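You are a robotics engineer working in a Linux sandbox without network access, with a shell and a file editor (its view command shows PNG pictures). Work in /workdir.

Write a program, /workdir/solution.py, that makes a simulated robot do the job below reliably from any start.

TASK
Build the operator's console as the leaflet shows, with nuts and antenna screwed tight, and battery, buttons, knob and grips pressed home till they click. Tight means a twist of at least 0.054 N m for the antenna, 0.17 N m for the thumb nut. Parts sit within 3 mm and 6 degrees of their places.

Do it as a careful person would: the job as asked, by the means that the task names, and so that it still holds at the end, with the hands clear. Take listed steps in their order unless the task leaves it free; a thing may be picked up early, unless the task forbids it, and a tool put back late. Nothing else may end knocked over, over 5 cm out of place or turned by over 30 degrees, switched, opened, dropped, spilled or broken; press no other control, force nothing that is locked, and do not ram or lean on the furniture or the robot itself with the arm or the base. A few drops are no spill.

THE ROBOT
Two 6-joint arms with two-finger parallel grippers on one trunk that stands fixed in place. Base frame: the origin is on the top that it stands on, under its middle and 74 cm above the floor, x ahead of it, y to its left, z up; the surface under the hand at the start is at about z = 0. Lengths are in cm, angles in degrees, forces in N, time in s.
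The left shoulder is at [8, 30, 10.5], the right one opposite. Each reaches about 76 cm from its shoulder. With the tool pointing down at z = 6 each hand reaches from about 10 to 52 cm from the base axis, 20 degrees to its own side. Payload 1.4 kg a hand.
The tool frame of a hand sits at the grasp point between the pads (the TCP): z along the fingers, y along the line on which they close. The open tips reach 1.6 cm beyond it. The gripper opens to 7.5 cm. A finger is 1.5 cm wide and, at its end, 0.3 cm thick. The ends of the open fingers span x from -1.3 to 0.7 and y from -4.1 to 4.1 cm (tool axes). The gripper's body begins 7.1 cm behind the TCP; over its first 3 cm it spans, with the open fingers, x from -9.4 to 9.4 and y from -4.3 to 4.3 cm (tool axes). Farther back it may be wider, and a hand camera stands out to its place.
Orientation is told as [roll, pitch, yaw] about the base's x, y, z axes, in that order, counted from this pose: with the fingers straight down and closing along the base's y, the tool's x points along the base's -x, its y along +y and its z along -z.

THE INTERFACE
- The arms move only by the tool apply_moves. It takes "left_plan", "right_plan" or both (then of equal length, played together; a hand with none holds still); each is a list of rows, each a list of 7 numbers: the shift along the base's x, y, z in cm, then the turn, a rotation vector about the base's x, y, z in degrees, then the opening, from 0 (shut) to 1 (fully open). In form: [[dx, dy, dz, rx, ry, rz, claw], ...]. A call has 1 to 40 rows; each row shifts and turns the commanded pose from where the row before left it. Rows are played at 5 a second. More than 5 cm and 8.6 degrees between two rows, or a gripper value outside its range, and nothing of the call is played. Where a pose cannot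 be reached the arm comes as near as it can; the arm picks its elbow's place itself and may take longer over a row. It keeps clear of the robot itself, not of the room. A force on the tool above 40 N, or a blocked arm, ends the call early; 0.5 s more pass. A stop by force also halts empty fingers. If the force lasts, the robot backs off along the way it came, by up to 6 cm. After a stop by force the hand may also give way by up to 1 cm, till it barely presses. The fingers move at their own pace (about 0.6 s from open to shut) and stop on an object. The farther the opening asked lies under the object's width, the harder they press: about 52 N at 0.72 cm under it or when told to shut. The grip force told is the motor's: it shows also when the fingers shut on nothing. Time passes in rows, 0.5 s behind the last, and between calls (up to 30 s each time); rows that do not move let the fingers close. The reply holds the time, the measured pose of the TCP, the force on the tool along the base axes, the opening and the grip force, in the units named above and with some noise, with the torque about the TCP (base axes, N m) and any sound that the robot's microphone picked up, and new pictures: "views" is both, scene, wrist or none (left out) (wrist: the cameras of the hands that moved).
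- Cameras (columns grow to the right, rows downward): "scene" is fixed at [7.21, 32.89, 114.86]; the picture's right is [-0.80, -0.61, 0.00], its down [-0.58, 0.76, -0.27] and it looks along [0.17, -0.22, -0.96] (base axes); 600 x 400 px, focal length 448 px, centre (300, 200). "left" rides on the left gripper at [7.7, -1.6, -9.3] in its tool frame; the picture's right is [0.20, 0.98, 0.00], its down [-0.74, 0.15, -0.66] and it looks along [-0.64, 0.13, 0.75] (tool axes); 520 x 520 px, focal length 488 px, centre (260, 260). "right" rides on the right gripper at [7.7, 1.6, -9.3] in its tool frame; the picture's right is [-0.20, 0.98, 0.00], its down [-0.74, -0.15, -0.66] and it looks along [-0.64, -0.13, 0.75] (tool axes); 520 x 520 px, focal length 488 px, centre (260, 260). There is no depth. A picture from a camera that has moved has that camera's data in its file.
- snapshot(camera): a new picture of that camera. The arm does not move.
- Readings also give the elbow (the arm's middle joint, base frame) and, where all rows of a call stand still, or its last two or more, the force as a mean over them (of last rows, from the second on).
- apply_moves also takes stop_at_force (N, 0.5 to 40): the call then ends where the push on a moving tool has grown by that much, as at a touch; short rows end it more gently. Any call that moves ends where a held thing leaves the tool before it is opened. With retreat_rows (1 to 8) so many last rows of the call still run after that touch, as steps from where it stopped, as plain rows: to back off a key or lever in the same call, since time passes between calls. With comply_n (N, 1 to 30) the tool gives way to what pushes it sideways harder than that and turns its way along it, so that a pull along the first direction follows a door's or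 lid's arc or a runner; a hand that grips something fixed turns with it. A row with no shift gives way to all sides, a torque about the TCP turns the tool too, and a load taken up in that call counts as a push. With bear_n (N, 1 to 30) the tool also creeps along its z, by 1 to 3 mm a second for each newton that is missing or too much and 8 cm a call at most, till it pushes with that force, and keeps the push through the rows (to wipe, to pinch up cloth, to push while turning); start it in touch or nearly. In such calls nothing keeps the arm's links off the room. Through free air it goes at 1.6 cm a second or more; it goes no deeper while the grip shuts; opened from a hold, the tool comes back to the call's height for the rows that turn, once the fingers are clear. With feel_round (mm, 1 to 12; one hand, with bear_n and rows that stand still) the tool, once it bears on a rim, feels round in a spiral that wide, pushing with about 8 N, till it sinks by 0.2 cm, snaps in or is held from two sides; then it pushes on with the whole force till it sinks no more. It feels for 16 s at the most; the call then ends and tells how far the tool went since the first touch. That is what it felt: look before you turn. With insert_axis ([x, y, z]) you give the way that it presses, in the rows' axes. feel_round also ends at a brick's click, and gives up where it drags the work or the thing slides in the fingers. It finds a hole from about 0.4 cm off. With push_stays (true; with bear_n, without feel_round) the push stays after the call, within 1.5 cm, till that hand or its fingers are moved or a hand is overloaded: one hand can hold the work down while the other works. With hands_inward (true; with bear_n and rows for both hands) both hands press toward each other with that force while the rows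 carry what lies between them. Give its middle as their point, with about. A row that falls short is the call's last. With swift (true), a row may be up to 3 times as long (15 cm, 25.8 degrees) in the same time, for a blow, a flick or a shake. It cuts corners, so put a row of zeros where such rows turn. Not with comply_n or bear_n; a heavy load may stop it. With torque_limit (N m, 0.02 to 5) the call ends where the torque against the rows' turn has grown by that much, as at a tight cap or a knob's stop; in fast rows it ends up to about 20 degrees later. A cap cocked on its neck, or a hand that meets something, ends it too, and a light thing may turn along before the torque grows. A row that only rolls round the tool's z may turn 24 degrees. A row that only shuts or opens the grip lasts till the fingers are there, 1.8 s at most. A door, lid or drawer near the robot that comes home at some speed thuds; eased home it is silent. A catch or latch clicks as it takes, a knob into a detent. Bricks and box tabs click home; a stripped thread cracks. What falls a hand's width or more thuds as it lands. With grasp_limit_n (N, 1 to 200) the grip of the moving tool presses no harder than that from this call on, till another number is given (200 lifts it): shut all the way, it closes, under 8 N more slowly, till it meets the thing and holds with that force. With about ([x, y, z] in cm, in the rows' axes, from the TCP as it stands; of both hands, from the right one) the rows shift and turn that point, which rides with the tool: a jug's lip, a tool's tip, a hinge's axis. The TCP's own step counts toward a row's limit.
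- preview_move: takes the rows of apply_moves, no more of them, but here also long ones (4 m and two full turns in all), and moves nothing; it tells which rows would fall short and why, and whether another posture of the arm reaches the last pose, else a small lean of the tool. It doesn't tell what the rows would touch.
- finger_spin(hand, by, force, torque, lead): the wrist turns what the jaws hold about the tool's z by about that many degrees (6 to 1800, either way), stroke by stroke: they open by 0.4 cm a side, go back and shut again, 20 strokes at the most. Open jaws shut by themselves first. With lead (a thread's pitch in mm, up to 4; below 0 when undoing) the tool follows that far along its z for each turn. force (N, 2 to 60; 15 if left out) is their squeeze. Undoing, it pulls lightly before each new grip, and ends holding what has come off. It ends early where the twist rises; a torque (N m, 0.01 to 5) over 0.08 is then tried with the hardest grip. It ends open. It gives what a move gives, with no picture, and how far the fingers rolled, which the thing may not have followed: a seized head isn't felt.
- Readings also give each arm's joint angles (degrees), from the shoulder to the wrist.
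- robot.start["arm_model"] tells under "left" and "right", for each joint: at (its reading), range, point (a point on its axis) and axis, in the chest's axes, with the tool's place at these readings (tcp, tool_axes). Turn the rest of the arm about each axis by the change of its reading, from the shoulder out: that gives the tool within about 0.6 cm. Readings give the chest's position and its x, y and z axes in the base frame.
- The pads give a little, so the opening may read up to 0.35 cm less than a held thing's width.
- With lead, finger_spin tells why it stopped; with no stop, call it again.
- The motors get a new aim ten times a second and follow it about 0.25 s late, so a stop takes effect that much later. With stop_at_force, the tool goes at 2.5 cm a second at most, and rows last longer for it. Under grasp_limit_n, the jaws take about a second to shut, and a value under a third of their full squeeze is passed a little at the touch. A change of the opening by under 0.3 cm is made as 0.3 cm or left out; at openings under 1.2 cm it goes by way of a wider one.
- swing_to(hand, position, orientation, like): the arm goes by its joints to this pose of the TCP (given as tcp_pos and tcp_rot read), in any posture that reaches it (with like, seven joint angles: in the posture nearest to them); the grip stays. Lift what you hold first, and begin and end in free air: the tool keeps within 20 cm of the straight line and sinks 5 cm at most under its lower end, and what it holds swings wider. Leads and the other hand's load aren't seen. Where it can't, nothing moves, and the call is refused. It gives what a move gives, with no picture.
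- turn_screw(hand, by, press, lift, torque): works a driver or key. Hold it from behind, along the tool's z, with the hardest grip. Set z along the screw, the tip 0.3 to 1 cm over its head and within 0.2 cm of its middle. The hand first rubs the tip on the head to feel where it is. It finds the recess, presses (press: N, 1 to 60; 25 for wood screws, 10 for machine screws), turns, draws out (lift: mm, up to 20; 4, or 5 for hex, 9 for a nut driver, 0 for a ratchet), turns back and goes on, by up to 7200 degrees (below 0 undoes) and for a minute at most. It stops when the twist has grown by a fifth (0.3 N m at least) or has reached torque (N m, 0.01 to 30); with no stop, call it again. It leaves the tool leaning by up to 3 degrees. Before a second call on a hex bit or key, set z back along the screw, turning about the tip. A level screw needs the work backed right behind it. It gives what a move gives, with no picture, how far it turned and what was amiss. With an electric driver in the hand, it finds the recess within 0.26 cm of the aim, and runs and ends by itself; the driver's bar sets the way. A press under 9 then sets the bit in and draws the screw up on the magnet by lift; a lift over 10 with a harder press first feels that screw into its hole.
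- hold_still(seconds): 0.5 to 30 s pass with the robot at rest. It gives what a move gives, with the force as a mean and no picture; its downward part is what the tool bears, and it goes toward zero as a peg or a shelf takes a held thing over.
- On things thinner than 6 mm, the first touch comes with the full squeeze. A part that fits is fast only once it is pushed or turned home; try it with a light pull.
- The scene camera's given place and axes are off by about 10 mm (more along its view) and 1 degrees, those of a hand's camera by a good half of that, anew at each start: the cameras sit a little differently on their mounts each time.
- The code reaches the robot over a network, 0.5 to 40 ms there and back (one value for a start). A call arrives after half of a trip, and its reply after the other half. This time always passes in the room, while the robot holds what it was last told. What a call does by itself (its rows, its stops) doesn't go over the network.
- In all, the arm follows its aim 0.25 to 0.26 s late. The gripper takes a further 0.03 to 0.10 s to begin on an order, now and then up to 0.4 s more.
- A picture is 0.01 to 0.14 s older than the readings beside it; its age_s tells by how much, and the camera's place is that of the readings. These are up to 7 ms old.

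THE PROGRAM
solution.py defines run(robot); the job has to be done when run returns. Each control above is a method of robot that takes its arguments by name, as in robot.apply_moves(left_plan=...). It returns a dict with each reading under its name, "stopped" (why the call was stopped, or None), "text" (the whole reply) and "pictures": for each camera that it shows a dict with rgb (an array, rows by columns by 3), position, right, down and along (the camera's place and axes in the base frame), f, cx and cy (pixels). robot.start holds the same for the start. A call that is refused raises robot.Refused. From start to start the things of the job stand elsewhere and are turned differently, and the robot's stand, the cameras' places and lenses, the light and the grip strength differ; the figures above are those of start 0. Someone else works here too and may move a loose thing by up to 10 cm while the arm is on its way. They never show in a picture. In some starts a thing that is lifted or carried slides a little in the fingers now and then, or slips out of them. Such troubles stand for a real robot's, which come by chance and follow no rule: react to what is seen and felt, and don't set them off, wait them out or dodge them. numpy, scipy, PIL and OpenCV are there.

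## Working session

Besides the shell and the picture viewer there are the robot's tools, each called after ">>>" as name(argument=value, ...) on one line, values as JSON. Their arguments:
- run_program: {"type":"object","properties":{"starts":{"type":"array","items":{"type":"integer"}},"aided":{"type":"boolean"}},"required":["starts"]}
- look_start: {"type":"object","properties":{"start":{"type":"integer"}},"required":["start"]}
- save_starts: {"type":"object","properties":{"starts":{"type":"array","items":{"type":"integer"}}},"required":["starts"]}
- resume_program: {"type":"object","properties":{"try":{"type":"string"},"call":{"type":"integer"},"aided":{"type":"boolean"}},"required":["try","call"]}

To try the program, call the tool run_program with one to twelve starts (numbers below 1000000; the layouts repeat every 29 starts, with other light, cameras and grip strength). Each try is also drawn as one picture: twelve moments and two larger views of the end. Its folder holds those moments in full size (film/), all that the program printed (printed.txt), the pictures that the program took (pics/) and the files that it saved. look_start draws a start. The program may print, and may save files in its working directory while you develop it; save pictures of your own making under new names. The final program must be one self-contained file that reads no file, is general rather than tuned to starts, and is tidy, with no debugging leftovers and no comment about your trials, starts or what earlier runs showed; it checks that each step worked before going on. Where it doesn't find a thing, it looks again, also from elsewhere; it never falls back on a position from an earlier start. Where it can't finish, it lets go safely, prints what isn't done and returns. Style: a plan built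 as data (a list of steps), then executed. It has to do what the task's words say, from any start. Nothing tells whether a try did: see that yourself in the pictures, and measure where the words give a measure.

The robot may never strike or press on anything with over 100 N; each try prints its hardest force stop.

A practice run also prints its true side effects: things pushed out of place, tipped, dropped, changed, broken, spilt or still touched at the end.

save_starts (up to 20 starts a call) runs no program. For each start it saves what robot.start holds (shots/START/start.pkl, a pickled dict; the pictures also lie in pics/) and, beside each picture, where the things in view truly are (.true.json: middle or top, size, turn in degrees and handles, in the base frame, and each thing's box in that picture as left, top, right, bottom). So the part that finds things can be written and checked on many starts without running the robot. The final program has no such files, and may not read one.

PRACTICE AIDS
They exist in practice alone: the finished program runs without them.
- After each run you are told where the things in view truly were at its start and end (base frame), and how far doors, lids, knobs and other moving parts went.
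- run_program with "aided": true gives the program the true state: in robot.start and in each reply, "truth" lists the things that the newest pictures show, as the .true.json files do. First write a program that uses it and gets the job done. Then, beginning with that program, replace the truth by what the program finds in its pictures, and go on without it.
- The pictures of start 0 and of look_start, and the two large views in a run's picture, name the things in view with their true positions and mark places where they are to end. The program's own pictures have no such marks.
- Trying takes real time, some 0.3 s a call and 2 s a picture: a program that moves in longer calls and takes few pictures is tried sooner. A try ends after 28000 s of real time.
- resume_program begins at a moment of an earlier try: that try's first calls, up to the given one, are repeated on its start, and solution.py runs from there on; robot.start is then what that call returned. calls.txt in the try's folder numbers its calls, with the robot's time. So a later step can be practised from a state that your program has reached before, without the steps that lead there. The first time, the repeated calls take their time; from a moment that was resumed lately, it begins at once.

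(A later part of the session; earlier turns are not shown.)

```bash
cd /workdir; wc -l src/*.py; cat src/i_job.py
```

```text
  151 src/a_geom.py
  148 src/b_parts.py
  244 src/c_vision.py
   77 src/d_arm.py
  304 src/e_world.py
  241 src/f_hand.py
  168 src/g_paths.py
  143 src/h_plan.py
  403 src/i_job.py
 1879 total
# ----------------------------------------------------------------------------------------------
# The job
# ----------------------------------------------------------------------------------------------

LOOKOUTS = [(31, 8), (13, 11), (46, 8), (47, 26), (33, 25), (22, 32), (13, 50), (30, 46), (47, 44), (44, 58), (28, 60)]
PITCH, IDLE_TWIST = 0.1, 0.05


class Job:
    def __init__(self, robot):
        self.robot, self.world = robot, World()
        self.arms = [Arm(robot, self.world, name) for name in ("left", "right")]
        self.wall = max(45, robot.start["left_tcp_pos"][1] + 8)

    def begin(self):
        for arm in self.arms:
            self.look(arm, self.robot.start)
            arm.swing(arm.q)
        self.survey(lambda: all(thing.known for thing in self.world.things))

    def room(self, arm, but=None):
        return Room(arm, self.wall, but)

    def look(self, arm, reply=None):
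        reply = reply if reply and arm.name in reply.get("pictures", {}) else self.robot.snapshot(camera=arm.name)
        look = Look(self.world, arm, reply["pictures"][arm.name])
        look.track_all()
        if arm.held and not look.holding:
            shown(look)  #dbg
            raise Trouble("the part has moved in the fingers")
        look.discover()
        if self.world.case.known:
            self.wall = self.world.frame(self.world.case)[1, 3] + 58
        shown(look)  #dbg
        return look

    def cloud(self, arm):
        cloud = hand_cloud(max(arm.opening, arm.claw * WIDEST))
        return np.vstack([cloud, part_cloud(arm.held.kind, arm.grip())]) if arm.held else cloud

    def drive(self, arm, goal, level=CRUISE, **options):
        room, cloud = self.room(arm), self.cloud(arm)
        path = room.route(arm.link, goal, cloud, level)
        if path is None:
            first, second = room.route(arm.link, PARK, cloud, level), room.route(PARK, goal, cloud, level)
            if first is None or second is None:
                raise Trouble("there is no free way for the arm")
            path = first + second
        return arm.move(path, **options)

    def park(self, arm, turns=(45, 25, 0)):
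        """Folds an arm away, turned outward as far as the wall allows."""
        postures = PARK - arm.side * np.outer(turns, np.eye(6)[0])
        goal = postures[np.append(self.room(arm).clearance(postures, self.cloud(arm))[:-1] > 2.5, True).argmax()]
        if np.abs(arm.link - goal).max() > 5:
            try:
                self.drive(arm, goal)
            except Trouble:
                if arm.held or arm.height(PAD) < 6:
                    raise
                arm.swing(goal)

    def travel(self, arm, goal, level=CRUISE):
        """Moves an arm to a posture, with the other one out of the way, and looks."""
        self.park(self.arms[arm is self.arms[0]])
        return self.look(arm, self.drive(arm, goal, level, views="wrist"))

    def view(self, spot, distance=34.0):
        """Looks down on a spot of the table with the nearer hand."""
        spot = np.array([*spot[:2], 0.0])
        for arm in sorted(self.arms, key=lambda one: -one.side * spot[1])[:1 if abs(spot[1]) > 12 else 2]:
            for reach in (distance, 0.85 * distance, 1.15 * distance):
                posture = self.room(arm).viewpoint(spot, reach)
                if posture is not None:
                    arm.claw = 1.0
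                    with suppress(Trouble):
                        return self.travel(arm, posture)
        note("NO VIEW", spot)  #dbg
        return None

    def survey(self, done, shift=0.0):
        """Looks over the table, side by side and from the middle outward, until done() says so."""
        for side in (1, -1):
            for x, y in LOOKOUTS:
                middle = self.world.state[self.world.case.slots[1]] if self.world.case.known else 0
                if done():
                    return
                if abs(side * y - middle) < 56:
                    self.view([x + shift, side * (y + shift)])

    def find(self, name):
        """The loose things of a kind; looks again, closer and from elsewhere, until there is one."""
        world = self.world
        for shift in (0, -5, 4):
            hints = sorted((hint for hint in world.hints if hint[1] == name), key=lambda hint: -hint[0])
            world.hints = [hint for hint in world.hints if hint[1] != name]
            for _, _, place in hints[:4]:
                if not world.loose(name):
                    self.view(place, 27)
            self.survey(lambda: world.loose(name), shift)
            if world.loose(name):
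                return world.loose(name)
        raise Trouble(f"the {name} is nowhere to be seen")

    def base(self, step):
        """The thing that a step's part goes onto, and the part's place on it."""
        bases = [thing for thing in self.world.things if thing.kind.name == step.base and (thing.step or step.base == "case")]
        base = min(bases, key=lambda thing: norm(np.subtract(step.place, thing.step.place)) if thing.step else 0)
        return base, np.subtract(step.place, base.step.place if base.step else 0)

    def seat(self, step):
        base, place = self.base(step)
        return self.world.ground(base) @ pose([*place, step.seat])

    def home_in(self, arm, target, point, gap, tolerance, lever=0.0):
        """Hovers gap above the pose target(), so that lowering the shoulder alone lands a point of the tool there."""
        look = None
        for count in range(7):
            goal = target()
            height = carry(goal, point)[2]
            miss = norm(arm.miss(goal, point, lever))
            tilt = tilt_of(goal @ inv(arm.tool(arm.lowered(arm.link, point, height))))
            astray = miss > (0.5 if lever else 0.75) or tilt > 3 + 0.5 * count
            note("  home", miss * 10, "over", arm.height(point) - height, "tilt", tilt)  #dbg
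            if look and not astray and miss < 1.3 * tolerance and arm.height(point) > height + 0.15:
                break
            if astray:
                hover = arm.lowered(arm.posture(goal, arm.link)[0], point, height + gap)
                arm.move(self.room(arm).column(hover, arm.height(point) - height - gap)[::-1], 0.3)
            if not -0.25 < arm.height(point) - height - gap < 0.45:
                arm.sink(point, height + gap)
            if look:
                with suppress(Unreachable):
                    arm.trim(goal, point, lever, tolerance)
            look = self.look(arm)
        return look

    def pick(self, thing, grip):
        arm, world, kind = grip.arm, self.world, thing.kind
        before = world.frame(thing)
        thing.failures.append((self.arms.index(arm), (before @ grip.tool)[:3, :3]))
        arm.claw = grip.opening / WIDEST
        above = self.room(arm).column(arm.posture(before @ grip.tool)[0], 6.5)[-1]
        look = self.travel(arm, above)
        if thing not in look.seen:
            world.lose(thing, before[:2, 3])
        if thing not in look.seen or norm((world.frame(thing) - before)[:2, 3]) > 2:
            thing.failures = thing.failures[:-1]
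            raise Trouble(f"the {kind.name} is not where it was")

        def target():
            return world.frame(thing) @ grip.tool

        if np.isinf(rate(self.room(arm, thing), target(), grip.opening, 1.5, -0.1)):
            raise Trouble(f"something is in the way of the {kind.name}")
        self.home_in(arm, target, PAD, 0.6, 0.08, 2.0 if kind.period else 0.0)
        self.look(arm, arm.settle(PAD, carry(target(), PAD)[2], views="wrist"))
        arm.pinch(thing)
        if not kind.period:
            world.state[thing.slots[2]] += yaw_of(inv(world.frame(thing)) @ arm.tool() @ pose(axes=DOWN))
        look = Look(world, arm, self.robot.snapshot(camera=arm.name)["pictures"][arm.name])
        if not look.track(thing, 0.15) or abs(arm.opening - grip.width) > (1.1 if kind.soft else 0.6):
            raise Trouble(f"the fingers have not taken the {kind.name} properly")
        arm.held, arm.hold, thing.known = thing, inv(arm.camera()) @ world.frame(thing), False
        arm.felt = np.zeros(3)
        note("GRIP", kind.name, arm.name, "opening", arm.opening, "pad in part", carry(inv(arm.grip()), PAD), "off", step_of(inv(grip.tool) @ inv(arm.grip())))  #dbg
        shown(look)  #dbg

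    def bring(self, arm, frame, rise):
        """Carries the held part to rise above a pose or one that is as good; returns the turn between the two."""
        kind = arm.held.kind
        turns = np.array([pose(yaw=yaw) for yaw in range(0, 360, kind.period or 10)])
        for _ in range(4):
            room, grip = self.room(arm), arm.grip()
            tools = frame @ turns @ inv(grip)
            costs = np.min([rate(room, pose(UP * lift) @ tools, arm.opening + LET_GO, min(rise, 2.5) - lift) + 20 * lift
                            for lift in (0, 0.4)], axis=0)
            if not np.isfinite(costs.min()):
                raise Trouble("the hand cannot get there with this grip")
            if kind.tight:
                costs -= 0.2 * np.cumprod([np.roll(np.isfinite(costs), count) for count in range(20)], axis=0).sum(0)
            best = costs.argmin()
            self.travel(arm, room.column(arm.posture(tools[best])[0], rise)[-1], 3)
            if norm(step_of(inv(grip) @ arm.grip()) / [1, 1, 1, 10, 10, 10]) < 0.5:
                return turns[best]
        raise Trouble("the part keeps sliding in the fingers")

    def let_go(self, arm):
        """Opens the fingers, rises and looks down."""
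        arm.held = None
        if arm.pinching:
            arm.spread(LET_GO + (arm.pinching.kind.widths[0] if arm.pinching.kind.soft else arm.opening + 0.2))
        return self.look(arm, arm.move(self.room(arm).column(arm.link, 6.5)[1:], 0.4, views="wrist"))

    def set_down(self, arm, frame):
        thing = arm.held
        frame = frame @ self.bring(arm, frame, 2.5)
        point = arm.grip()[:3, 3]
        arm.move(self.room(arm).column(arm.posture(frame @ inv(arm.grip()), arm.link)[0], 2)[::-1], 0.2, False)
        arm.sink(point, -0.2, 2)
        arm.relax()
        there = arm.tool() @ arm.grip()
        self.world.put(thing, [*there[:2, 3], yaw_of(there)], (0.3, 0.3, 3))
        self.let_go(arm)

    def plan(self, step):
        """The best way to a step's seat for one of its parts; where there is none, the parts get a closer look."""
        for gape in GAPES:
            things = [thing for thing in self.world.things if thing.step == step] or self.find(step.part)
            if any(feet_near(self.world.frame(thing)) for thing in things):
                for arm in self.arms:
                    self.park(arm)
            plan = min((Planner([self.room(arm, thing) for arm in self.arms], thing, self.seat(step), step, gape)
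                        for thing in things), key=lambda one: one.cost)
            note("PLAN", step.part, plan.cost, plan.grip.arm.name, plan.frame[:2, 3], "lean", np.degrees(np.arcsin(-plan.grip.tool[2, :2])), None if plan.relay is None else plan.relay[:2, 3], gape)  #dbg
            if np.isfinite(plan.cost):
                return plan
            self.view(plan.frame[:2, 3], 27)
        raise Trouble(f"no grip suits the {step.part}")

    def fetch(self, step):
        """Takes a step's part in a grip with which it can be fitted; returns the arm that has it."""
        for _ in range(3):
            plan = self.plan(step)
            self.pick(plan.thing, plan.grip)
            if plan.relay is None:
                return plan.grip.arm
            self.set_down(plan.grip.arm, plan.relay)
        raise Trouble(f"the {step.part} cannot be brought to its place")

    def engage(self, arm, step):
        """Brings the held part into its pocket or onto its pin."""
        thing, depth = arm.held, step.entry - step.seat
        lever = min(thing.kind.shape.size / 2.7, 11) if thing.kind.period else 0.0
        turned = self.bring(arm, self.seat(step), max(step.entry + 1.8, step.gate + 2.4) - step.seat)

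        def target(height=step.entry):
            return self.seat(step) @ turned @ pose(UP * (height - step.seat)) @ inv(arm.grip())

        def touch(aside, tolerance, reach, force):
            """Comes down on the entry and tells how far under it the part seems to have got."""
            point = arm.grip()[:3, 3]
            self.home_in(arm, lambda: target() @ pose(aside), point, 0.6, tolerance, lever)
            arm.sink(point, step.entry - reach, force)
            self.look(arm, arm.play([arm.aim] * 2, views="wrist"))
            note("SUNK", step.part, aside, "below entry", step.entry - arm.height(point), step_of(inv(self.seat(step) @ turned) @ arm.tool() @ arm.grip()))  #dbg
            tell(self, arm.reply, [step.part])  #dbg
            return step.entry - arm.height(point)

        def back_off(under):
            ray = unit(arm.hold[:3, 3])
            arm.felt += ray * under / (arm.camera()[2, :3] @ ray)
            arm.sink(arm.grip()[:3, 3], step.entry + 0.7)

        least, arm.clicked = 0.55 * min(depth, 0.9), False
        if step.gate:
            self.home_in(arm, lambda: target(step.gate), arm.grip()[:3, 3], 1.1, 0.15, lever)
            arm.sink(arm.grip()[:3, 3], step.gate - 0.7)
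        if step.base != "case" or step.action == "screw":
            back_off(touch([0, 0.55, 0], 0.12, 0.5, 3))
            least = 0.2
        for _ in range(5):
            under = touch([0, 0, 0], 0.05, 0.4 if step.action == "screw" else 0.8, 4)
            if under > least or arm.clicked:
                base, place = self.base(step)
                spreads = (0.06, 0.06, 0.3 + 0.8 / max(lever, 1))
                self.world.put(thing, [*place, yaw_of(turned)], spreads, pose(UP * (step.entry - under)), base)
                thing.step, thing.known = step, False
                return
            back_off(under)
            least = 0.2
        raise Trouble(f"the {step.part} does not go in")

    def lay(self, arm, step):
        point = arm.grip()[:3, 3]
        reply = arm.push(point, max(arm.height(point) - step.seat, 0), 3)
        note("PUSH lay", step_of(inv(self.seat(step)) @ arm.tool() @ arm.grip()), reply[arm.name + "_force"])  #dbg
        tell(self, reply, [step.part])  #dbg

    def press(self, arm, step):
        for force in (8, 14, 20):
            if arm.clicked:
                return
            reply = arm.push(arm.grip()[:3, 3], 0.2, force)
            note("PUSH", force, step_of(inv(self.seat(step)) @ arm.tool() @ arm.grip()), reply[arm.name + "_force"])  #dbg
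            tell(self, reply, [step.part])  #dbg
        if not arm.clicked:
            raise Trouble(f"the {step.part} does not click")

    def stroke(self, arm, point, twists, enough, pace):
        """Turns what the hand grips as far as the wrist goes, a little at a time; returns the angle and the twist."""
        postures, done, twist = arm.orbit(arm.tool(), carry(arm.tool(), point), -1)[1:], 0, 0.0
        while done < len(postures) and twist < enough:
            part = postures[done:done + (1 if twist > 0.05 else pace)]
            twists.append(arm.move(part, 0.95, False)[arm.name + "_torque"][2])
            done, twist = done + len(part), twists[-1] - np.median(twists)
            note("SPUN", done * NOTCH, "twist", twist, twists[-1], arm.reply[arm.name + "_force"], "pad", arm.height(PAD))  #dbg
            tell(self, arm.reply, ["thumb nut", "antenna"])  #dbg
        return done * NOTCH, twist

    def regrip(self, arm, thing):
        """Opens the fingers round a part on its thread, turns them back and shuts them again."""
        width, height = arm.opening, thing.rest[2, 3] + thing.kind.level
        arm.relax()
        arm.held = None
        arm.spread(width + 2.0)

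        def target():
            yaw = yaw_of(arm.tool() @ pose(axes=DOWN))
            return pose([*self.world.ground(thing)[:2, 3], height], turn([0, 0, yaw]) @ DOWN) @ pose(-PAD)

        look = self.look(arm, arm.move(arm.orbit(target(), carry(target(), PAD), 1), free=False, views="wrist"))
        note("SPUN back", carry(arm.tool(), PAD) - carry(target(), PAD), "rest", thing.rest[2, 3])  #dbg
        look.gauge(thing)  #dbg
        if abs(arm.height(PAD) - height) > 0.25:
            arm.settle(PAD, height)
        arm.trim(target(), PAD, 0, 0.15)
        arm.pinch(thing)
        note("SPUN grip", carry(arm.tool(), PAD) - carry(target(), PAD), arm.opening)  #dbg
        if abs(arm.opening - width) > 0.35:
            raise Trouble(f"the fingers have missed the {thing.kind.name}")

    def screw(self, arm, step):
        thing, point, twists = arm.held, arm.grip()[:3, 3], [IDLE_TWIST] * 5
        enough, height = thing.kind.tight + 0.11, thing.rest[2, 3]
        arm.relax()
        for _ in range(50):
            angle, twist = self.stroke(arm, point, twists, enough, 4 if height > step.seat + 0.17 else 2)
            height -= PITCH * angle / 360
            thing.rest[2, 3], point = max(height, step.seat), PAD
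            note("STROKE", angle, height, twist)  #dbg
            if twist >= enough:
                return
            if height < step.seat - 0.5:
                break
            self.regrip(arm, thing)
        raise Trouble(f"the {step.part} does not get tight")

    def leave(self, arm, thing):
        """Lets go of a fitted part and checks, by how far the hand got and by a picture, that it is down on its seat."""
        step = thing.step
        felt = arm.height(arm.grip()[:3, 3]) - step.seat if step.action == "lay" else 0.0
        arm.relax()
        look = self.let_go(arm)
        thing.rest[2, 3], thing.known = step.seat, True
        match = look.gauge(thing)
        if match.edges < 0.45:
            match = (self.view(self.seat(step)[:2, 3], 30) or look).gauge(thing)
        if match.edges < 0.3 and step.action == "lay":
            self.world.lose(thing, self.seat(step)[:2, 3])
            raise Trouble(f"the {step.part} is not in its place")
        if felt + match.step[2] > 0.8:
            raise Trouble(f"the {step.part} is not down on its seat")

    def install(self, step):
        """Does one step of the plan, anew from what is seen where something goes wrong; tells whether it is done."""
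        for _ in range(8):
            try:
                arm = self.fetch(step)
                thing = arm.held
                if not thing.step:
                    self.engage(arm, step)
                getattr(self, step.action)(arm, step)
                self.leave(arm, thing)
                tell(self, arm.reply, [step.part])  #dbg
                note("DONE", step.part)  #dbg
                return True
            except (Trouble, self.robot.Refused) as trouble:
                note("TROUBLE", str(trouble))  #dbg
                self.recover(step)
        return False

    def recover(self, step):
        """Leaves the hands empty and in free air."""
        for arm in self.arms:
            thing = arm.held
            if arm.pinching:
                with suppress(Trouble):
                    arm.relax()
            if thing and not thing.step and arm.opening > 0.5:
                places = free_places(self.room(arm), thing.kind, [arm], arm.tool()[:2, 3])
                for frame in [*islice(places, 6), self.world.ground(thing)]:
                    with suppress(Trouble):
                        self.set_down(arm, frame)
                        break
            elif thing and not thing.step:
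                self.world.lose(thing, arm.tool()[:2, 3])
            if arm.pinching or arm.height(PAD) < CRUISE:
                with suppress(Trouble):
                    self.let_go(arm)
        for thing in self.world.things:
            thing.known |= thing.step == step


def run(robot):
    job, undone = Job(robot), list(PLAN)
    job.begin()
    while undone and job.install(undone[0]):
        undone.pop(0)
    for arm in job.arms:
        with suppress(Trouble, robot.Refused):
            job.park(arm)
    print("Not done: " + ", ".join(step.part for step in undone) if undone else "The console is built.")
```

```bash
cd /workdir; cat src/e_world.py
```

```text
# ----------------------------------------------------------------------------------------------
# The world: one Kalman filter holds the errors of both arms and the places of all things
# ----------------------------------------------------------------------------------------------

OFFSETS, SLACK, MOUNT, STAND = (np.arange(6) + 6 * part for part in range(4))
ARM_DOUBT = np.r_[[2, 2, 2, 2.5, 2.5, 3], [0.08, 0.04, 0.05, 0.08, 0.08, 0.1],
                  [0.45, 0.45, 0.8, 0.5, 0.5, 0.5], [0.25, 0.25, 0.5, 0.5, 0.8, 0.1]]
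FLAT = [0, 1, 5]


class Thing:
    """Its place is x, y and yaw on the table or, once fitted, in the case; rest is its pose on that place."""

    def __init__(self, kind, slots):
        self.kind, self.slots = kind, slots
        self.rest, self.parent, self.step, self.known = np.eye(4), None, None, False
        self.failures = []


class World:
    def __init__(self):
        kinds = [kind for kind in KINDS.values() for _ in range(kind.count)]
        first = 2 * len(ARM_DOUBT)
        self.things = [Thing(kind, first + 3 * number + np.arange(3)) for number, kind in enumerate(kinds)]
        self.case, self.hints = self.things[0], []
        self.cov = np.diag(np.r_[ARM_DOUBT, ARM_DOUBT, np.ones(3 * len(kinds))] ** 2)
        self.state = np.zeros(len(self.cov))

    def forget(self, slots, values, spreads):
        self.cov[slots, :] = self.cov[:, slots] = 0
        self.state[slots], self.cov[slots, slots] = values, np.square(spreads)

    def loosen(self, slots, spreads):
        self.cov[slots, slots] += np.square(spreads)

    def put(self, thing, place, spreads=(3, 3, 20), rest=None, parent=None):
        thing.rest, thing.parent, thing.known = np.eye(4) if rest is None else rest, parent, True
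        thing.failures = []
        self.forget(thing.slots, place, spreads)

    def lose(self, thing, near):
        """A thing is not where it was thought to be; the search for it will begin near that place."""
        thing.known, thing.parent, thing.step = False, None, None
        self.hints.append((2.0, thing.kind.name, near))

    def ground(self, thing):
        x, y, yaw = self.state[thing.slots]
        return (self.ground(thing.parent) if thing.parent else np.eye(4)) @ pose([x, y, 0], yaw=yaw)

    def frame(self, thing):
        return self.ground(thing) @ thing.rest

    def loose(self, name):
        return [thing for thing in self.things if thing.kind.name == name and thing.known and not thing.parent]

    def slopes(self, arm, frame, thing=None):
        """How the pose of a frame, as the arm's camera sees it, changes with each entry of the state."""
        slopes = np.zeros((6, len(self.state)))
        _, pivots, axes = arm.chain.links(arm.true(arm.link))
        local = inv(frame) @ arm.stand()
        axes = axes @ local[:3, :3].T
        joints = np.c_[np.radians(np.cross(carry(local, pivots), axes)), axes].T
        slopes[:, arm.slots] = -np.c_[joints, joints, transfer(frame, arm.camera()), transfer(frame, arm.stand())]
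        while thing:
            about = self.ground(thing) @ pose(yaw=-self.state[thing.slots[2]])
            slopes[:, thing.slots] = transfer(frame, about)[:, FLAT]
            thing = thing.parent
        return slopes

    def learn(self, slopes, doubt, step, gained):
        """Takes in a fit that began with this doubt and moved its pose by step."""
        link = self.cov @ slopes.T
        self.state += link @ np.linalg.solve(doubt, step)
        self.cov -= link @ np.linalg.solve(np.eye(6) + gained @ doubt, gained) @ link.T
        self.cov = (self.cov + self.cov.T) / 2


def model_doubt(shape, frame):
    """What a fit cannot tell, because a shape is never quite the thing: mostly its distance and its tilt."""
    ray = carry(inv(frame), [0, 0, 0]) - shape.middle
    doubt = np.diag(np.r_[[0.012] * 3, [0.06 + 1.5 / shape.size] * 3] ** 2)
    doubt[:3, :3] += np.outer(ray, ray) * (0.002 + 0.025 / shape.size) ** 2
    return doubt


class Match:
    """A shape fitted to a picture, from a guess with the given doubt."""

    def __init__(self, picture, shape, guess, doubt, others, start=None):
        self.doubt = doubt + model_doubt(shape, guess)
        ray = carry(guess, shape.middle) @ guess[:3, :3]
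        blur = picture.focal / max(norm(ray), 8) * np.sqrt(np.linalg.eigvalsh(doubt[:3, :3])[-1])
        deep = 3 * np.sqrt(unit(ray) @ doubt[:3, :3] @ unit(ray))
        if start is not None:
            start = slide(picture, shape, start, 10, deep, others)[0]
        elif blur > 2.5:
            start = slide(picture, shape, guess, 3 * blur, deep, others)[0]
        self.frame, self.edges, self.gained = fit(picture, shape, guess, self.doubt, others, start)
        self.step = step_of(inv(guess) @ self.frame)
        self.surprise = float(self.step @ np.linalg.solve(self.doubt, self.step))
        self.sight = Sight(picture, shape, self.frame, others)
        self.merit = self.edges * self.sight.likeness * np.exp(-self.surprise / 60)
        self.good = self.edges > 0.5 and self.sight.likeness > 0.15 and self.surprise < 30

    def convinces(self, kind):
        """Whether the fit is good enough for a thing that was not expected there."""
        if not self.good or self.merit < 0.38 or self.sight.likeness < 0.4:
            return False
        if kind.shape.size > 10:
            return self.sight.area > (10000 if kind.period else 3000)
        return self.edges > 0.58 and self.sight.share > 0.7 and self.sight.alone > 0.4


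class Look:
    """Brings the world up to date with one picture of a hand's camera."""

    def __init__(self, world, arm, data):
        self.world, self.arm, self.seen, self.holding = world, arm, {}, False
        self.picture = picture = Picture(data, arm.gains)
        picture.up = arm.camera()[2, :3]
        world.forget(arm.slots[SLACK], 0, ARM_DOUBT[SLACK])
        world.loosen(arm.slots[OFFSETS], [0.02] * 6)
        world.loosen(world.case.slots, [0.02, 0.02, 0.05])
        hand = fingers(arm.opening)
        if not arm.mounted:
            self.find_fingers(hand)
        picture.hand = [(hand, inv(arm.mount()))]
        if arm.held:
            self.holding = self.follow_held()
            picture.hand.append((arm.held.kind.pinched(arm.opening), arm.hold))

    def body(self, thing):
        shape = thing.kind.pinched(self.arm.opening) if thing is self.arm.pinching else thing.kind.shape
        return shape, inv(self.arm.camera()) @ self.world.frame(thing)

    def around(self, shape, frame, things):
        """Those of the things that overlap a shape in the picture."""
        box = self.picture.frames(shape, frame)
        bodies = [self.body(thing) for thing in things if thing.known and box]
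        boxes = [self.picture.frames(*body) for body in bodies]
        return [body for body, other in zip(bodies, boxes)
                if other and (other[0] < box[1] + 10).all() and (other[1] > box[0] - 10).all()]

    def find_fingers(self, hand):
        """Where the fingers appear tells how the camera sits on the hand."""
        slopes = np.zeros((6, len(self.world.state)))
        slopes[:, self.arm.slots[MOUNT]] = -transfer(np.eye(4), self.arm.mount())
        match = Match(self.picture, hand, inv(self.arm.mount()), slopes @ self.world.cov @ slopes.T, [])
        note("fingers", self.arm.name, match.edges, match.surprise, match.step)  #dbg
        if match.edges > 0.62 and match.surprise < 30:
            self.world.learn(slopes, match.doubt, match.step, match.gained)
            self.arm.mounted = True

    def follow_held(self):
        """Checks that the part is still in the fingers, and takes note where it has slid in them."""
        arm = self.arm
        shape = arm.held.kind.pinched(arm.opening)
        others = self.around(shape, arm.hold, self.world.things)
        about = transfer(arm.grip(), pose(PAD))
        match = None
        for scale in (1, 4):
            doubt = about @ np.diag((scale * np.array([0.03, 0.02, 0.08, 0.3, 2.0, 0.3])) ** 2) @ about.T
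            wider = Match(self.picture, shape, arm.hold, doubt, others)
            note("  held", scale, "edges", wider.edges, "like", wider.sight.likeness, "surprise", wider.surprise, wider.step)  #dbg
            if not match or (wider.edges > match.edges + 0.12 and wider.surprise < 30):
                match = wider
            if match.edges > 0.75:
                break
        corners = [self.picture.project(carry(frame, shape.corners)) for frame in (arm.hold, match.frame)]
        drift = np.linalg.norm(corners[0] - corners[1], axis=1)[self.picture.inside(corners[0])].mean()
        if match.edges > 0.5 and drift > 2.2:
            note("SLID", shape.size, drift, match.step)  #dbg
            arm.hold = match.frame
        return match.edges > 0.2 and arm.opening > 0.5

    def track(self, thing, shift=0.0, start=None):
        """Fits a known thing where it should be, or within shift of that; forgets it where it has gone."""
        world = self.world
        shape, frame = self.body(thing)
        others = self.around(shape, frame, [other for other in world.things if other is not thing])
        sight = Sight(self.picture, shape, frame, others)
        least = 0 if thing.parent and shape.size > 8 else 0.3 if shift else 0.5
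        if sight.area < 200 or (sight.share < least and sight.area < 5000) or norm(frame[:3, 3]) > 65:
            return False
        slopes = world.slopes(self.arm, world.frame(thing), thing)
        spreads = np.array([shift, shift, min(10, 60 / shape.size) * shift])
        leeway = slopes[:, thing.slots] * spreads
        match = Match(self.picture, shape, frame, slopes @ world.cov @ slopes.T + leeway @ leeway.T, others, start)
        note("  track", thing.kind.name, shift, "edges", match.edges, "like", match.sight.likeness, "surprise", match.surprise, "share", sight.share, "bare", sight.bare, match.step[:3], match.good)  #dbg
        if match.good:
            world.loosen(thing.slots, spreads)
            world.learn(slopes, match.doubt, match.step, match.gained)
            self.seen[thing] = match
        elif not shift and not thing.parent:
            return self.track(thing, 0.7)
        elif sight.bare > 0.6 and not thing.parent and thing is not world.case:
            thing.known = False
        return match.good

    def gauge(self, thing):
        """Fits a part that may not be down on its seat."""
        shape, frame = self.body(thing)
        slopes = self.world.slopes(self.arm, self.world.frame(thing), thing)
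        doubt = slopes @ self.world.cov @ slopes.T + np.diag(np.square([0, 0, 0.3, 2, 2, 0]))
        others = self.around(shape, frame, [other for other in self.world.things if other is not thing])
        match = Match(self.picture, shape, frame, doubt, others)
        note("GAUGE", thing.kind.name, "edges", match.edges, "like", match.sight.likeness, "surprise", match.surprise, "share", match.sight.share, match.step)  #dbg
        return match

    def track_all(self):
        for thing in self.world.things:
            if thing.known and self.picture.frames(*self.body(thing)):
                self.track(thing)

    def on_table(self, pixels, height):
        camera = self.arm.camera()
        rays = self.picture.rays(pixels) @ camera[:3, :3].T
        return camera[:3, 3] + rays * (height - camera[2, 3]) / np.minimum(rays[..., 2:], -0.05)

    def height_doubt(self):
        slopes = self.world.slopes(self.arm, pose(self.on_table(self.picture.centre, 0)))[2]
        return np.sqrt(slopes @ self.world.cov @ slopes)

    def place_of(self, frame, rest):
        """The place on the table that a pose in the camera's frame stands for."""
        ground = frame @ inv(rest)
        return [*self.on_table(self.picture.project(ground[:3, 3]), 0)[:2], yaw_of(self.arm.camera() @ ground)]

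    def blobs(self):
        """The patches that are neither table nor anything seen, largest first, each with its outline."""
        picture = self.picture
        taken = picture.cover([*picture.hand, *(self.body(thing) for thing in self.seen)])
        taken = cv2.dilate(taken, np.ones((9, 9), np.uint8)) > 0
        mask = cv2.morphologyEx((~picture.bare & ~taken).astype(np.uint8), cv2.MORPH_OPEN, np.ones((3, 3), np.uint8))
        free = cv2.erode((~taken).astype(np.uint8), np.ones((5, 5), np.uint8), borderValue=0) > 0
        count, labels, stats, _ = cv2.connectedComponentsWithStats(mask)
        for number in sorted(range(1, count), key=lambda number: -stats[number, 4]):
            if stats[number, 4] > 120:
                blob = (labels == number).astype(np.uint8)
                outline = max(cv2.findContours(blob, cv2.RETR_EXTERNAL, cv2.CHAIN_APPROX_NONE)[0], key=len)[:, 0]
                yield np.argwhere(blob)[:, ::-1], outline, free[outline[:, 1], outline[:, 0]]

    def guesses(self, kind, pixels, outline, free):
        """The poses, in the camera's frame, in which a thing of this kind could have made the patch."""
        shape, whole, deep = kind.shape, free.mean() > 0.9, 2.5 * self.height_doubt()
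        chords = np.roll(self.on_table(outline, 1), -8, 0) - self.on_table(outline, 1)
        square = np.degrees(np.angle(((chords[:, 0] + 1j * chords[:, 1]) ** 4)[free & np.roll(free, -8)].sum())) / 4
        for rest in [np.eye(4)]:
            middle = carry(rest, shape.middle)
            spot = self.on_table(pixels.mean(0), 0.7 * middle[2])
            yaws = square + np.arange(0, kind.period or 1, 90)
            for yaw in np.r_[yaws - 22, yaws, yaws + 22] if kind.period and shape.size < 16 else yaws:
                frame = inv(self.arm.camera()) @ pose([*spot[:2], 0], yaw=yaw) @ pose([*-middle[:2], 0]) @ rest
                area = Sight(self.picture, shape, frame).area
                if (0.3 if whole else 0.2) * area < len(pixels) < 2.2 * area:
                    reach = shape.size * (0.18 if whole else 0.32) * self.picture.focal / norm(frame[:3, 3])
                    yield *slide(self.picture, shape, frame, reach, deep), rest

    def identify(self, kind, pixels, outline, free):
        """The best fits of a kind to a patch, or to what the patch has of its colours, each with its rest."""
        every = len(pixels) // 1500 + 1
        colours = self.picture.smooth[pixels[::every, 1], pixels[::every, 0]]
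        similar = np.repeat(likeness(colours[:, None], 0.85 * kind.palette).max(1) > 0.4, every)[:len(pixels)]
        pixels = pixels if similar.mean() > 0.55 else pixels[similar]
        if len(pixels) < 120:
            return
        for frame, _, rest in sorted(self.guesses(kind, pixels, outline, free), key=lambda guess: -guess[1])[:3]:
            x, y, yaw = self.place_of(frame, rest)
            ground = pose([x, y, 0], yaw=yaw)
            slopes = self.world.slopes(self.arm, ground @ rest)
            leeway = transfer(ground @ rest, ground)[:, FLAT] * [0.5, 0.5, min(12, 80 / kind.shape.size)]
            doubt = slopes @ self.world.cov @ slopes.T + leeway @ leeway.T
            frame = inv(self.arm.camera()) @ ground @ rest
            yield Match(self.picture, kind.shape, frame, doubt, self.around(kind.shape, frame, self.seen), frame), rest

    def discover(self):
        """Finds out what the patches are that nothing accounts for."""
        tried = set()
        while blob := next((blob for blob in self.blobs() if len(blob[0]) not in tried), None):
            tried.add(len(blob[0]))
            if norm(self.on_table(blob[0].mean(0), 0) - self.arm.camera()[:3, 3]) < 60:
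                self.explain(blob)

    def explain(self, blob):
        world, found = self.world, []
        for kind in KINDS.values():
            missing = [thing for thing in world.things if thing.kind is kind and thing not in self.seen
                       and not thing.parent and thing is not self.arm.held]
            if missing:
                found += [(match, rest, missing) for match, rest in self.identify(kind, *blob)]
        note(" blob", len(blob[0]), self.on_table(blob[0].mean(0), 0)[:2], [(e[2][0].kind.name, f'{e[0].merit:.2f} {e[0].edges:.2f} {e[0].sight.share:.2f}') for e in sorted(found, key=lambda e: -e[0].merit)[:3]])  #dbg
        match, rest, missing = max(found, key=lambda entry: entry[0].merit, default=(None, None, None))
        if not match:
            return
        kind, place = missing[0].kind, self.place_of(match.frame, rest)
        rival = max((entry[0].merit for entry in found if entry[2][0].kind is not kind), default=0)
        askew = kind.name == "leaflet" and abs(wrap(place[2] + 90)) > 30
        if match.convinces(kind) and match.merit > 1.25 * rival and not askew:
            thing = min(missing, key=lambda one: norm(world.state[one.slots[:2]] - place[:2]) if one.known else 3)
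            note(" FOUND", thing.kind.name, np.array(place), thing.known and world.state[thing.slots])  #dbg
            world.put(thing, place, (10, 10, 60), rest)
            self.track(thing, start=match.frame)
        elif match.merit > 0.15:
            world.hints.append((match.merit, kind.name, place))
```

```bash
cd /workdir; cat src/f_hand.py
```

```text
NOTCH = 6.0


class Trouble(Exception):
    """Something did not go as planned; the step is taken up again from what is seen."""


class Unreachable(Trouble):
    """The robot has not gone all the way, to keep clear of itself."""


class Arm:
    """One arm. Postures are angles of its links, as they would read without the play of the gears."""

    def __init__(self, robot, world, name):
        self.robot, self.world, self.name = robot, world, name
        self.side = 1 if name == "left" else -1
        self.chain = Chain(robot.start["arm_model"][name], np.array(robot.start["chest position"]))
        self.slots = np.arange(len(ARM_DOUBT)) + (name == "right") * len(ARM_DOUBT)
        self.gains, self.mounted = [(0.87, 0.94, 1.03)], False
        self.pinching = self.held = self.hold = self.felt = self.link = None
        self.lag, self.claw, self.clicked = np.zeros((2, 6)), 1.0, False
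        self.read(robot.start)
        self.aim, self.sent = self.q.copy(), self.chain.place(self.q)

    def read(self, reply):
        axes = Rotation.from_euler("xyz", reply[self.name + "_tcp_rot"], degrees=True).as_matrix() @ DOWN
        angles = np.array(reply[self.name + "_joint angles"])[JOINTS]
        self.q = self.chain.solve(pose(reply[self.name + "_tcp_pos"], axes), angles)[0]
        self.link = self.q if self.link is None else np.clip(self.link, self.q - PLAY, self.q + PLAY)
        self.opening, self.reply = reply[self.name + "_opening"], reply
        self.clicked |= any(sound in str(reply.get("heard")) for sound in ("snap", "click"))
        return reply

    def error(self, q):
        state = self.world.state[self.slots]
        return state[OFFSETS] + state[SLACK] + SAG * self.chain.weight(q)

    def true(self, q):
        return q + self.error(q)

    def stand(self):
        return nudge(self.world.state[self.slots[STAND]])

    def mount(self):
        return MOUNTS[self.name] @ nudge(self.world.state[self.slots[MOUNT]])

    def tool(self, q=None):
        return self.stand() @ self.chain.place(self.true(self.link if q is None else q))

    def camera(self):
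        return self.tool() @ self.mount()

    def grip(self):
        """The pose of what the hand holds, in the tool's frame."""
        return self.mount() @ pose(self.felt) @ self.hold

    def posture(self, goal, near=None):
        """The postures that bring the tool to the goals, and how far they stay from the joints' limits."""
        goal = inv(self.stand()) @ goal
        if near is None:
            away = goal[..., :2, 3] - self.chain.pivots[0, :2]
            near = np.tile([0.0, 15, 85, 65, 90, 0], away.shape[:-1] + (1,))
            near[..., 0] = -np.degrees(np.arctan2(away[..., 1], away[..., 0]))
            near[..., 5] = wrap(np.degrees(np.arctan2(-goal[..., 0, 1], goal[..., 1, 1])) + near[..., 0])
        q, miss = self.chain.solve(goal, near)
        q = wrap(q - self.error(q))
        return q, np.where(miss < 0.02, self.chain.margin(q), -10)

    def play(self, aims, **options):
        """Commands these joint angles, one for each row or more where they lie too far apart."""
        ends = np.array([self.aim, *aims])
        counts = np.ceil(1.08 * strides(self.chain.place(ends))).clip(1).astype(int)
        aims = np.vstack([ends[:1], *(np.linspace(a, b, count + 1)[1:] for a, b, count in zip(ends, ends[1:], counts))])
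        for first in range(1, len(aims), 40):
            rows, sent = rows_of(self.sent, self.chain.place(aims[first:first + 40]), self.claw)
            reply = self.read(self.robot.apply_moves(**{self.name + "_plan": rows}, **options))
            self.aim, self.sent = aims[first + len(rows) - 1], sent
            if reply["stopped"]:
                self.swing(self.q)
                raise Trouble(reply["stopped"])
            if "out of reach" in reply["text"]:
                note("STOPPED", [v for k, v in reply.items() if "out of reach" in k])  #dbg
                self.swing(aims[max(np.abs(aims - self.q).max(1).argmin() - 2, 0)])
                raise Unreachable("the arm cannot get there")
        return reply

    def lead(self, q, way):
        """How far the command has to lead a link that is to move this way."""
        return way * (self.chain.drag(q) + PLAY + np.where(way > 0, self.lag[0], self.lag[1]))

    def move(self, path, pace=0.9, free=True, **options):
        """Moves through postures at a share of full speed and eases into the last."""
        path = np.array([self.link, *path])
        fine = np.vstack([path[:1], *(np.linspace(a, b, 9)[1:] for a, b in zip(path, path[1:]))])
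        marks = np.r_[0, np.cumsum(strides(self.chain.place(fine)) + 1e-6)] / pace
        count = int(np.ceil(marks[-1] + 1))
        left = np.arange(count)[::-1]
        left = np.where(left < 2, left ** 2 / 3, left - 0.9).clip(0, marks[-1])
        rows = np.array([np.interp(marks[-1] - left, marks, joint) for joint in fine.T]).T
        return self.follow(rows, free, **options)

    def follow(self, rows, free=True, extra=0.0, **options):
        """Plays one posture a row. Joints that are to stay are left to their friction."""
        aims, link, turned, offset, way = [], self.link, self.link, self.aim - self.link, np.zeros(6)
        for row in rows:
            moving = np.abs(row - link) > 0.06
            turned = np.where(moving & (np.sign(row - link) != way), link, turned)
            way, link = np.where(moving, np.sign(row - link), way), np.where(moving, row, link)
            aims.append(row + np.where(way == 0, 0.7 * offset, self.lead(row, way)))
        self.link = turned
        reply = self.play(np.array(aims) + extra, **options)
        late = way * (link - self.link) * (np.abs(link - turned) > 0.45)
        note("    late", late, "way", way.astype(int))  #dbg
        if free:
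            self.lag += 0.25 * np.clip(late, -0.6, 0.6) * [way > 0, way < 0]
        return reply

    def height(self, point, q=None):
        return carry(self.tool(q), point)[2]

    def ascent(self, q, point):
        """The joints' turns that raise a point of the tool by a centimetre: the shoulder's alone, unless it is near."""
        motions = self.chain.motions(self.true(q), point)
        share = np.clip((0.85 + unit(motions[1, :3])[2]) / 0.15, 0, 1)
        way = -(1 - share) * np.eye(6)[1] / norm(motions[1, :3]) + share * np.linalg.solve(motions.T, np.eye(6)[2])
        return way / (way @ motions[:, 2])

    def lowered(self, q, point, height):
        """The posture in which a point of the tool has been brought to this height."""
        for _ in range(4):
            q = q + np.clip(height - self.height(point, q), -3, 3) * self.ascent(q, point)
        return q

    def miss(self, goal, point, lever):
        """By how much, across and in yaw at the end of a lever, lowering the shoulder would miss the goal."""
        tool = self.tool(self.lowered(self.link, point, carry(goal, point)[2]))
        yaw = turn_of(goal[:3, :3] @ tool[:3, :3].T)[2]
        return np.r_[(carry(goal, point) - carry(tool, point))[:2], np.radians(yaw) * lever]

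    def trim(self, goal, point, lever, tolerance):
        """Takes out a small miss with the wrist. A joint cannot creep, so for a short step it backs off first."""
        joints = [3, 4, 5] if lever else [3, 4]
        for _ in range(4):
            miss = self.miss(goal, point, lever)
            note("   trim", miss * 10)  #dbg
            if norm(miss) < tolerance:
                return
            motions = self.chain.motions(self.true(self.link), point)
            motions -= motions[:, 2:3] * (self.ascent(self.link, point) @ motions)
            effects = (motions[joints][:, [0, 1, 5]] * [1, 1, np.radians(lever)]).T
            step = np.zeros(6)
            step[joints] = np.linalg.lstsq(effects, miss, rcond=0.03)[0].clip(-3, 3)
            sizes = np.abs(step[joints]) * np.linalg.norm(effects, axis=0)
            step[joints] *= sizes >= min(0.55 * tolerance, sizes.max())
            run = np.sign(step) * np.maximum(np.abs(step), 0.8)
            self.follow([self.link + step - share * run for share in (1, 1, 0.5, 0.15, 0)])

    def load(self, q, point, force):
        """How far the joints have to be commanded beyond a posture to bear down with a force."""
        return self.chain.torques(self.true(q), carry(self.chain.place(self.true(q)), point), -force * UP) / STIFFNESS

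    def sink(self, point, height, force=0.0, **options):
        """Brings a point of the tool to a height with the shoulder alone, ready to bear on what it meets."""
        landing = self.lowered(self.link, point, height)
        landing[1] += self.load(landing, point, force)[1]
        count = int(abs(self.height(point) - self.height(point, landing)) / 0.3) + 2
        return self.follow(np.linspace(self.link, landing, count + 1)[1:], not force, **options)

    def settle(self, point, height, **options):
        """Lowers a point of the tool to a height in free air, again where the shoulder stuck or overshot."""
        aim = height
        for tries in (4, 3, 2, 1, 0):
            reply = self.sink(point, aim, **options)
            error = self.height(point) - height
            note("   settle", error)  #dbg
            if abs(error) < (0.18 if tries else 0.4):
                return reply
            aim = np.clip(aim - 0.6 * error, height - 0.6, height + 0.6)
            if error < 0:
                self.sink(point, height + 1)
        raise Trouble("the hand does not get down")

    def push(self, point, depth, force, **options):
        """Goes straight down by depth and then bears on a point of the tool with a growing force."""
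        q = self.posture(pose(-depth * UP) @ self.tool(), self.link)[0]
        load = self.load(q, point, force)
        load += np.clip(q - self.link + load, -1, 1) * self.chain.drag(q)
        if depth > 0.5:
            self.follow(np.linspace(self.link, q, int(depth / 0.35) + 3)[1:], False)
        return self.play(np.linspace(self.aim, q + load, int(force / 6) + 3)[1:], **options)

    def orbit(self, tool, axis, way):
        """The postures of a tool that turns one way about an upright axis, as far as it can."""
        yaws = way * np.arange(0, 241, NOTCH)
        near = self.link + np.outer(yaws, np.eye(6)[5])
        postures, margins = self.posture(np.array([pose(axis, yaw=yaw) @ pose(-axis) @ tool for yaw in yaws]), near)
        usable = ((margins[1:] > 3) | (np.diff(margins) > 0)) & (np.abs(np.diff(postures, axis=0)).max(1) < 2 * NOTCH)
        return postures[:1 + np.append(usable, False).argmin()]

    def relax(self, **options):
        return self.play(np.linspace(self.aim, self.q, 4)[1:], **options)

    def swing(self, q):
        """Commands a posture outright, which makes the commanded pose known again after a stop."""
        frame = self.chain.place(q)
        angles = Rotation.from_matrix(frame[:3, :3] @ DOWN).as_euler("xyz", degrees=True)
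        try:
            self.read(self.robot.swing_to(hand=self.name, position=frame[:3, 3].tolist(), orientation=angles.tolist(),
                                          like=np.insert(q, 2, 0).tolist()))
        except self.robot.Refused as refusal:
            note("REFUSED", refusal)  #dbg
            q = self.q
        self.aim, self.sent = q, self.chain.place(q)

    def spread(self, opening):
        self.claw, self.pinching = float(np.clip(opening / WIDEST, 0, 1)), None
        return self.play([self.aim], grasp_limit_n=200)

    def pinch(self, thing):
        self.claw, self.pinching = 0.0, thing
        self.play([self.aim], grasp_limit_n=7 if thing.kind.soft else 200)
        if thing.kind.soft:
            self.play([self.aim] * 3)


def rows_of(frame, goals, claw):
    """The rows from a pose through the goals, in hundredths as the robot takes them, and the pose that they lead to."""
    rows = []
    for goal in goals:
        row = np.r_[goal[:3, 3] - frame[:3, 3], turn_of(goal[:3, :3] @ frame[:3, :3].T)].round(2) + 0.0
        frame = pose(frame[:3, 3] + row[:3], turn(row[3:]) @ frame[:3, :3])
        rows.append([*row.tolist(), float(min(claw, 1))])
    return rows, frame


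def strides(frames):
    """The steps between poses, in units of the longest row."""
    shifts = np.linalg.norm(np.diff(frames[:, :3, 3], axis=0), axis=1)
    turns = np.degrees(np.arccos(np.clip(((frames[1:, :3, :3] * frames[:-1, :3, :3]).sum((1, 2)) - 1) / 2, -1, 1)))
    return np.maximum(shifts / 5, turns / 8.6)
```

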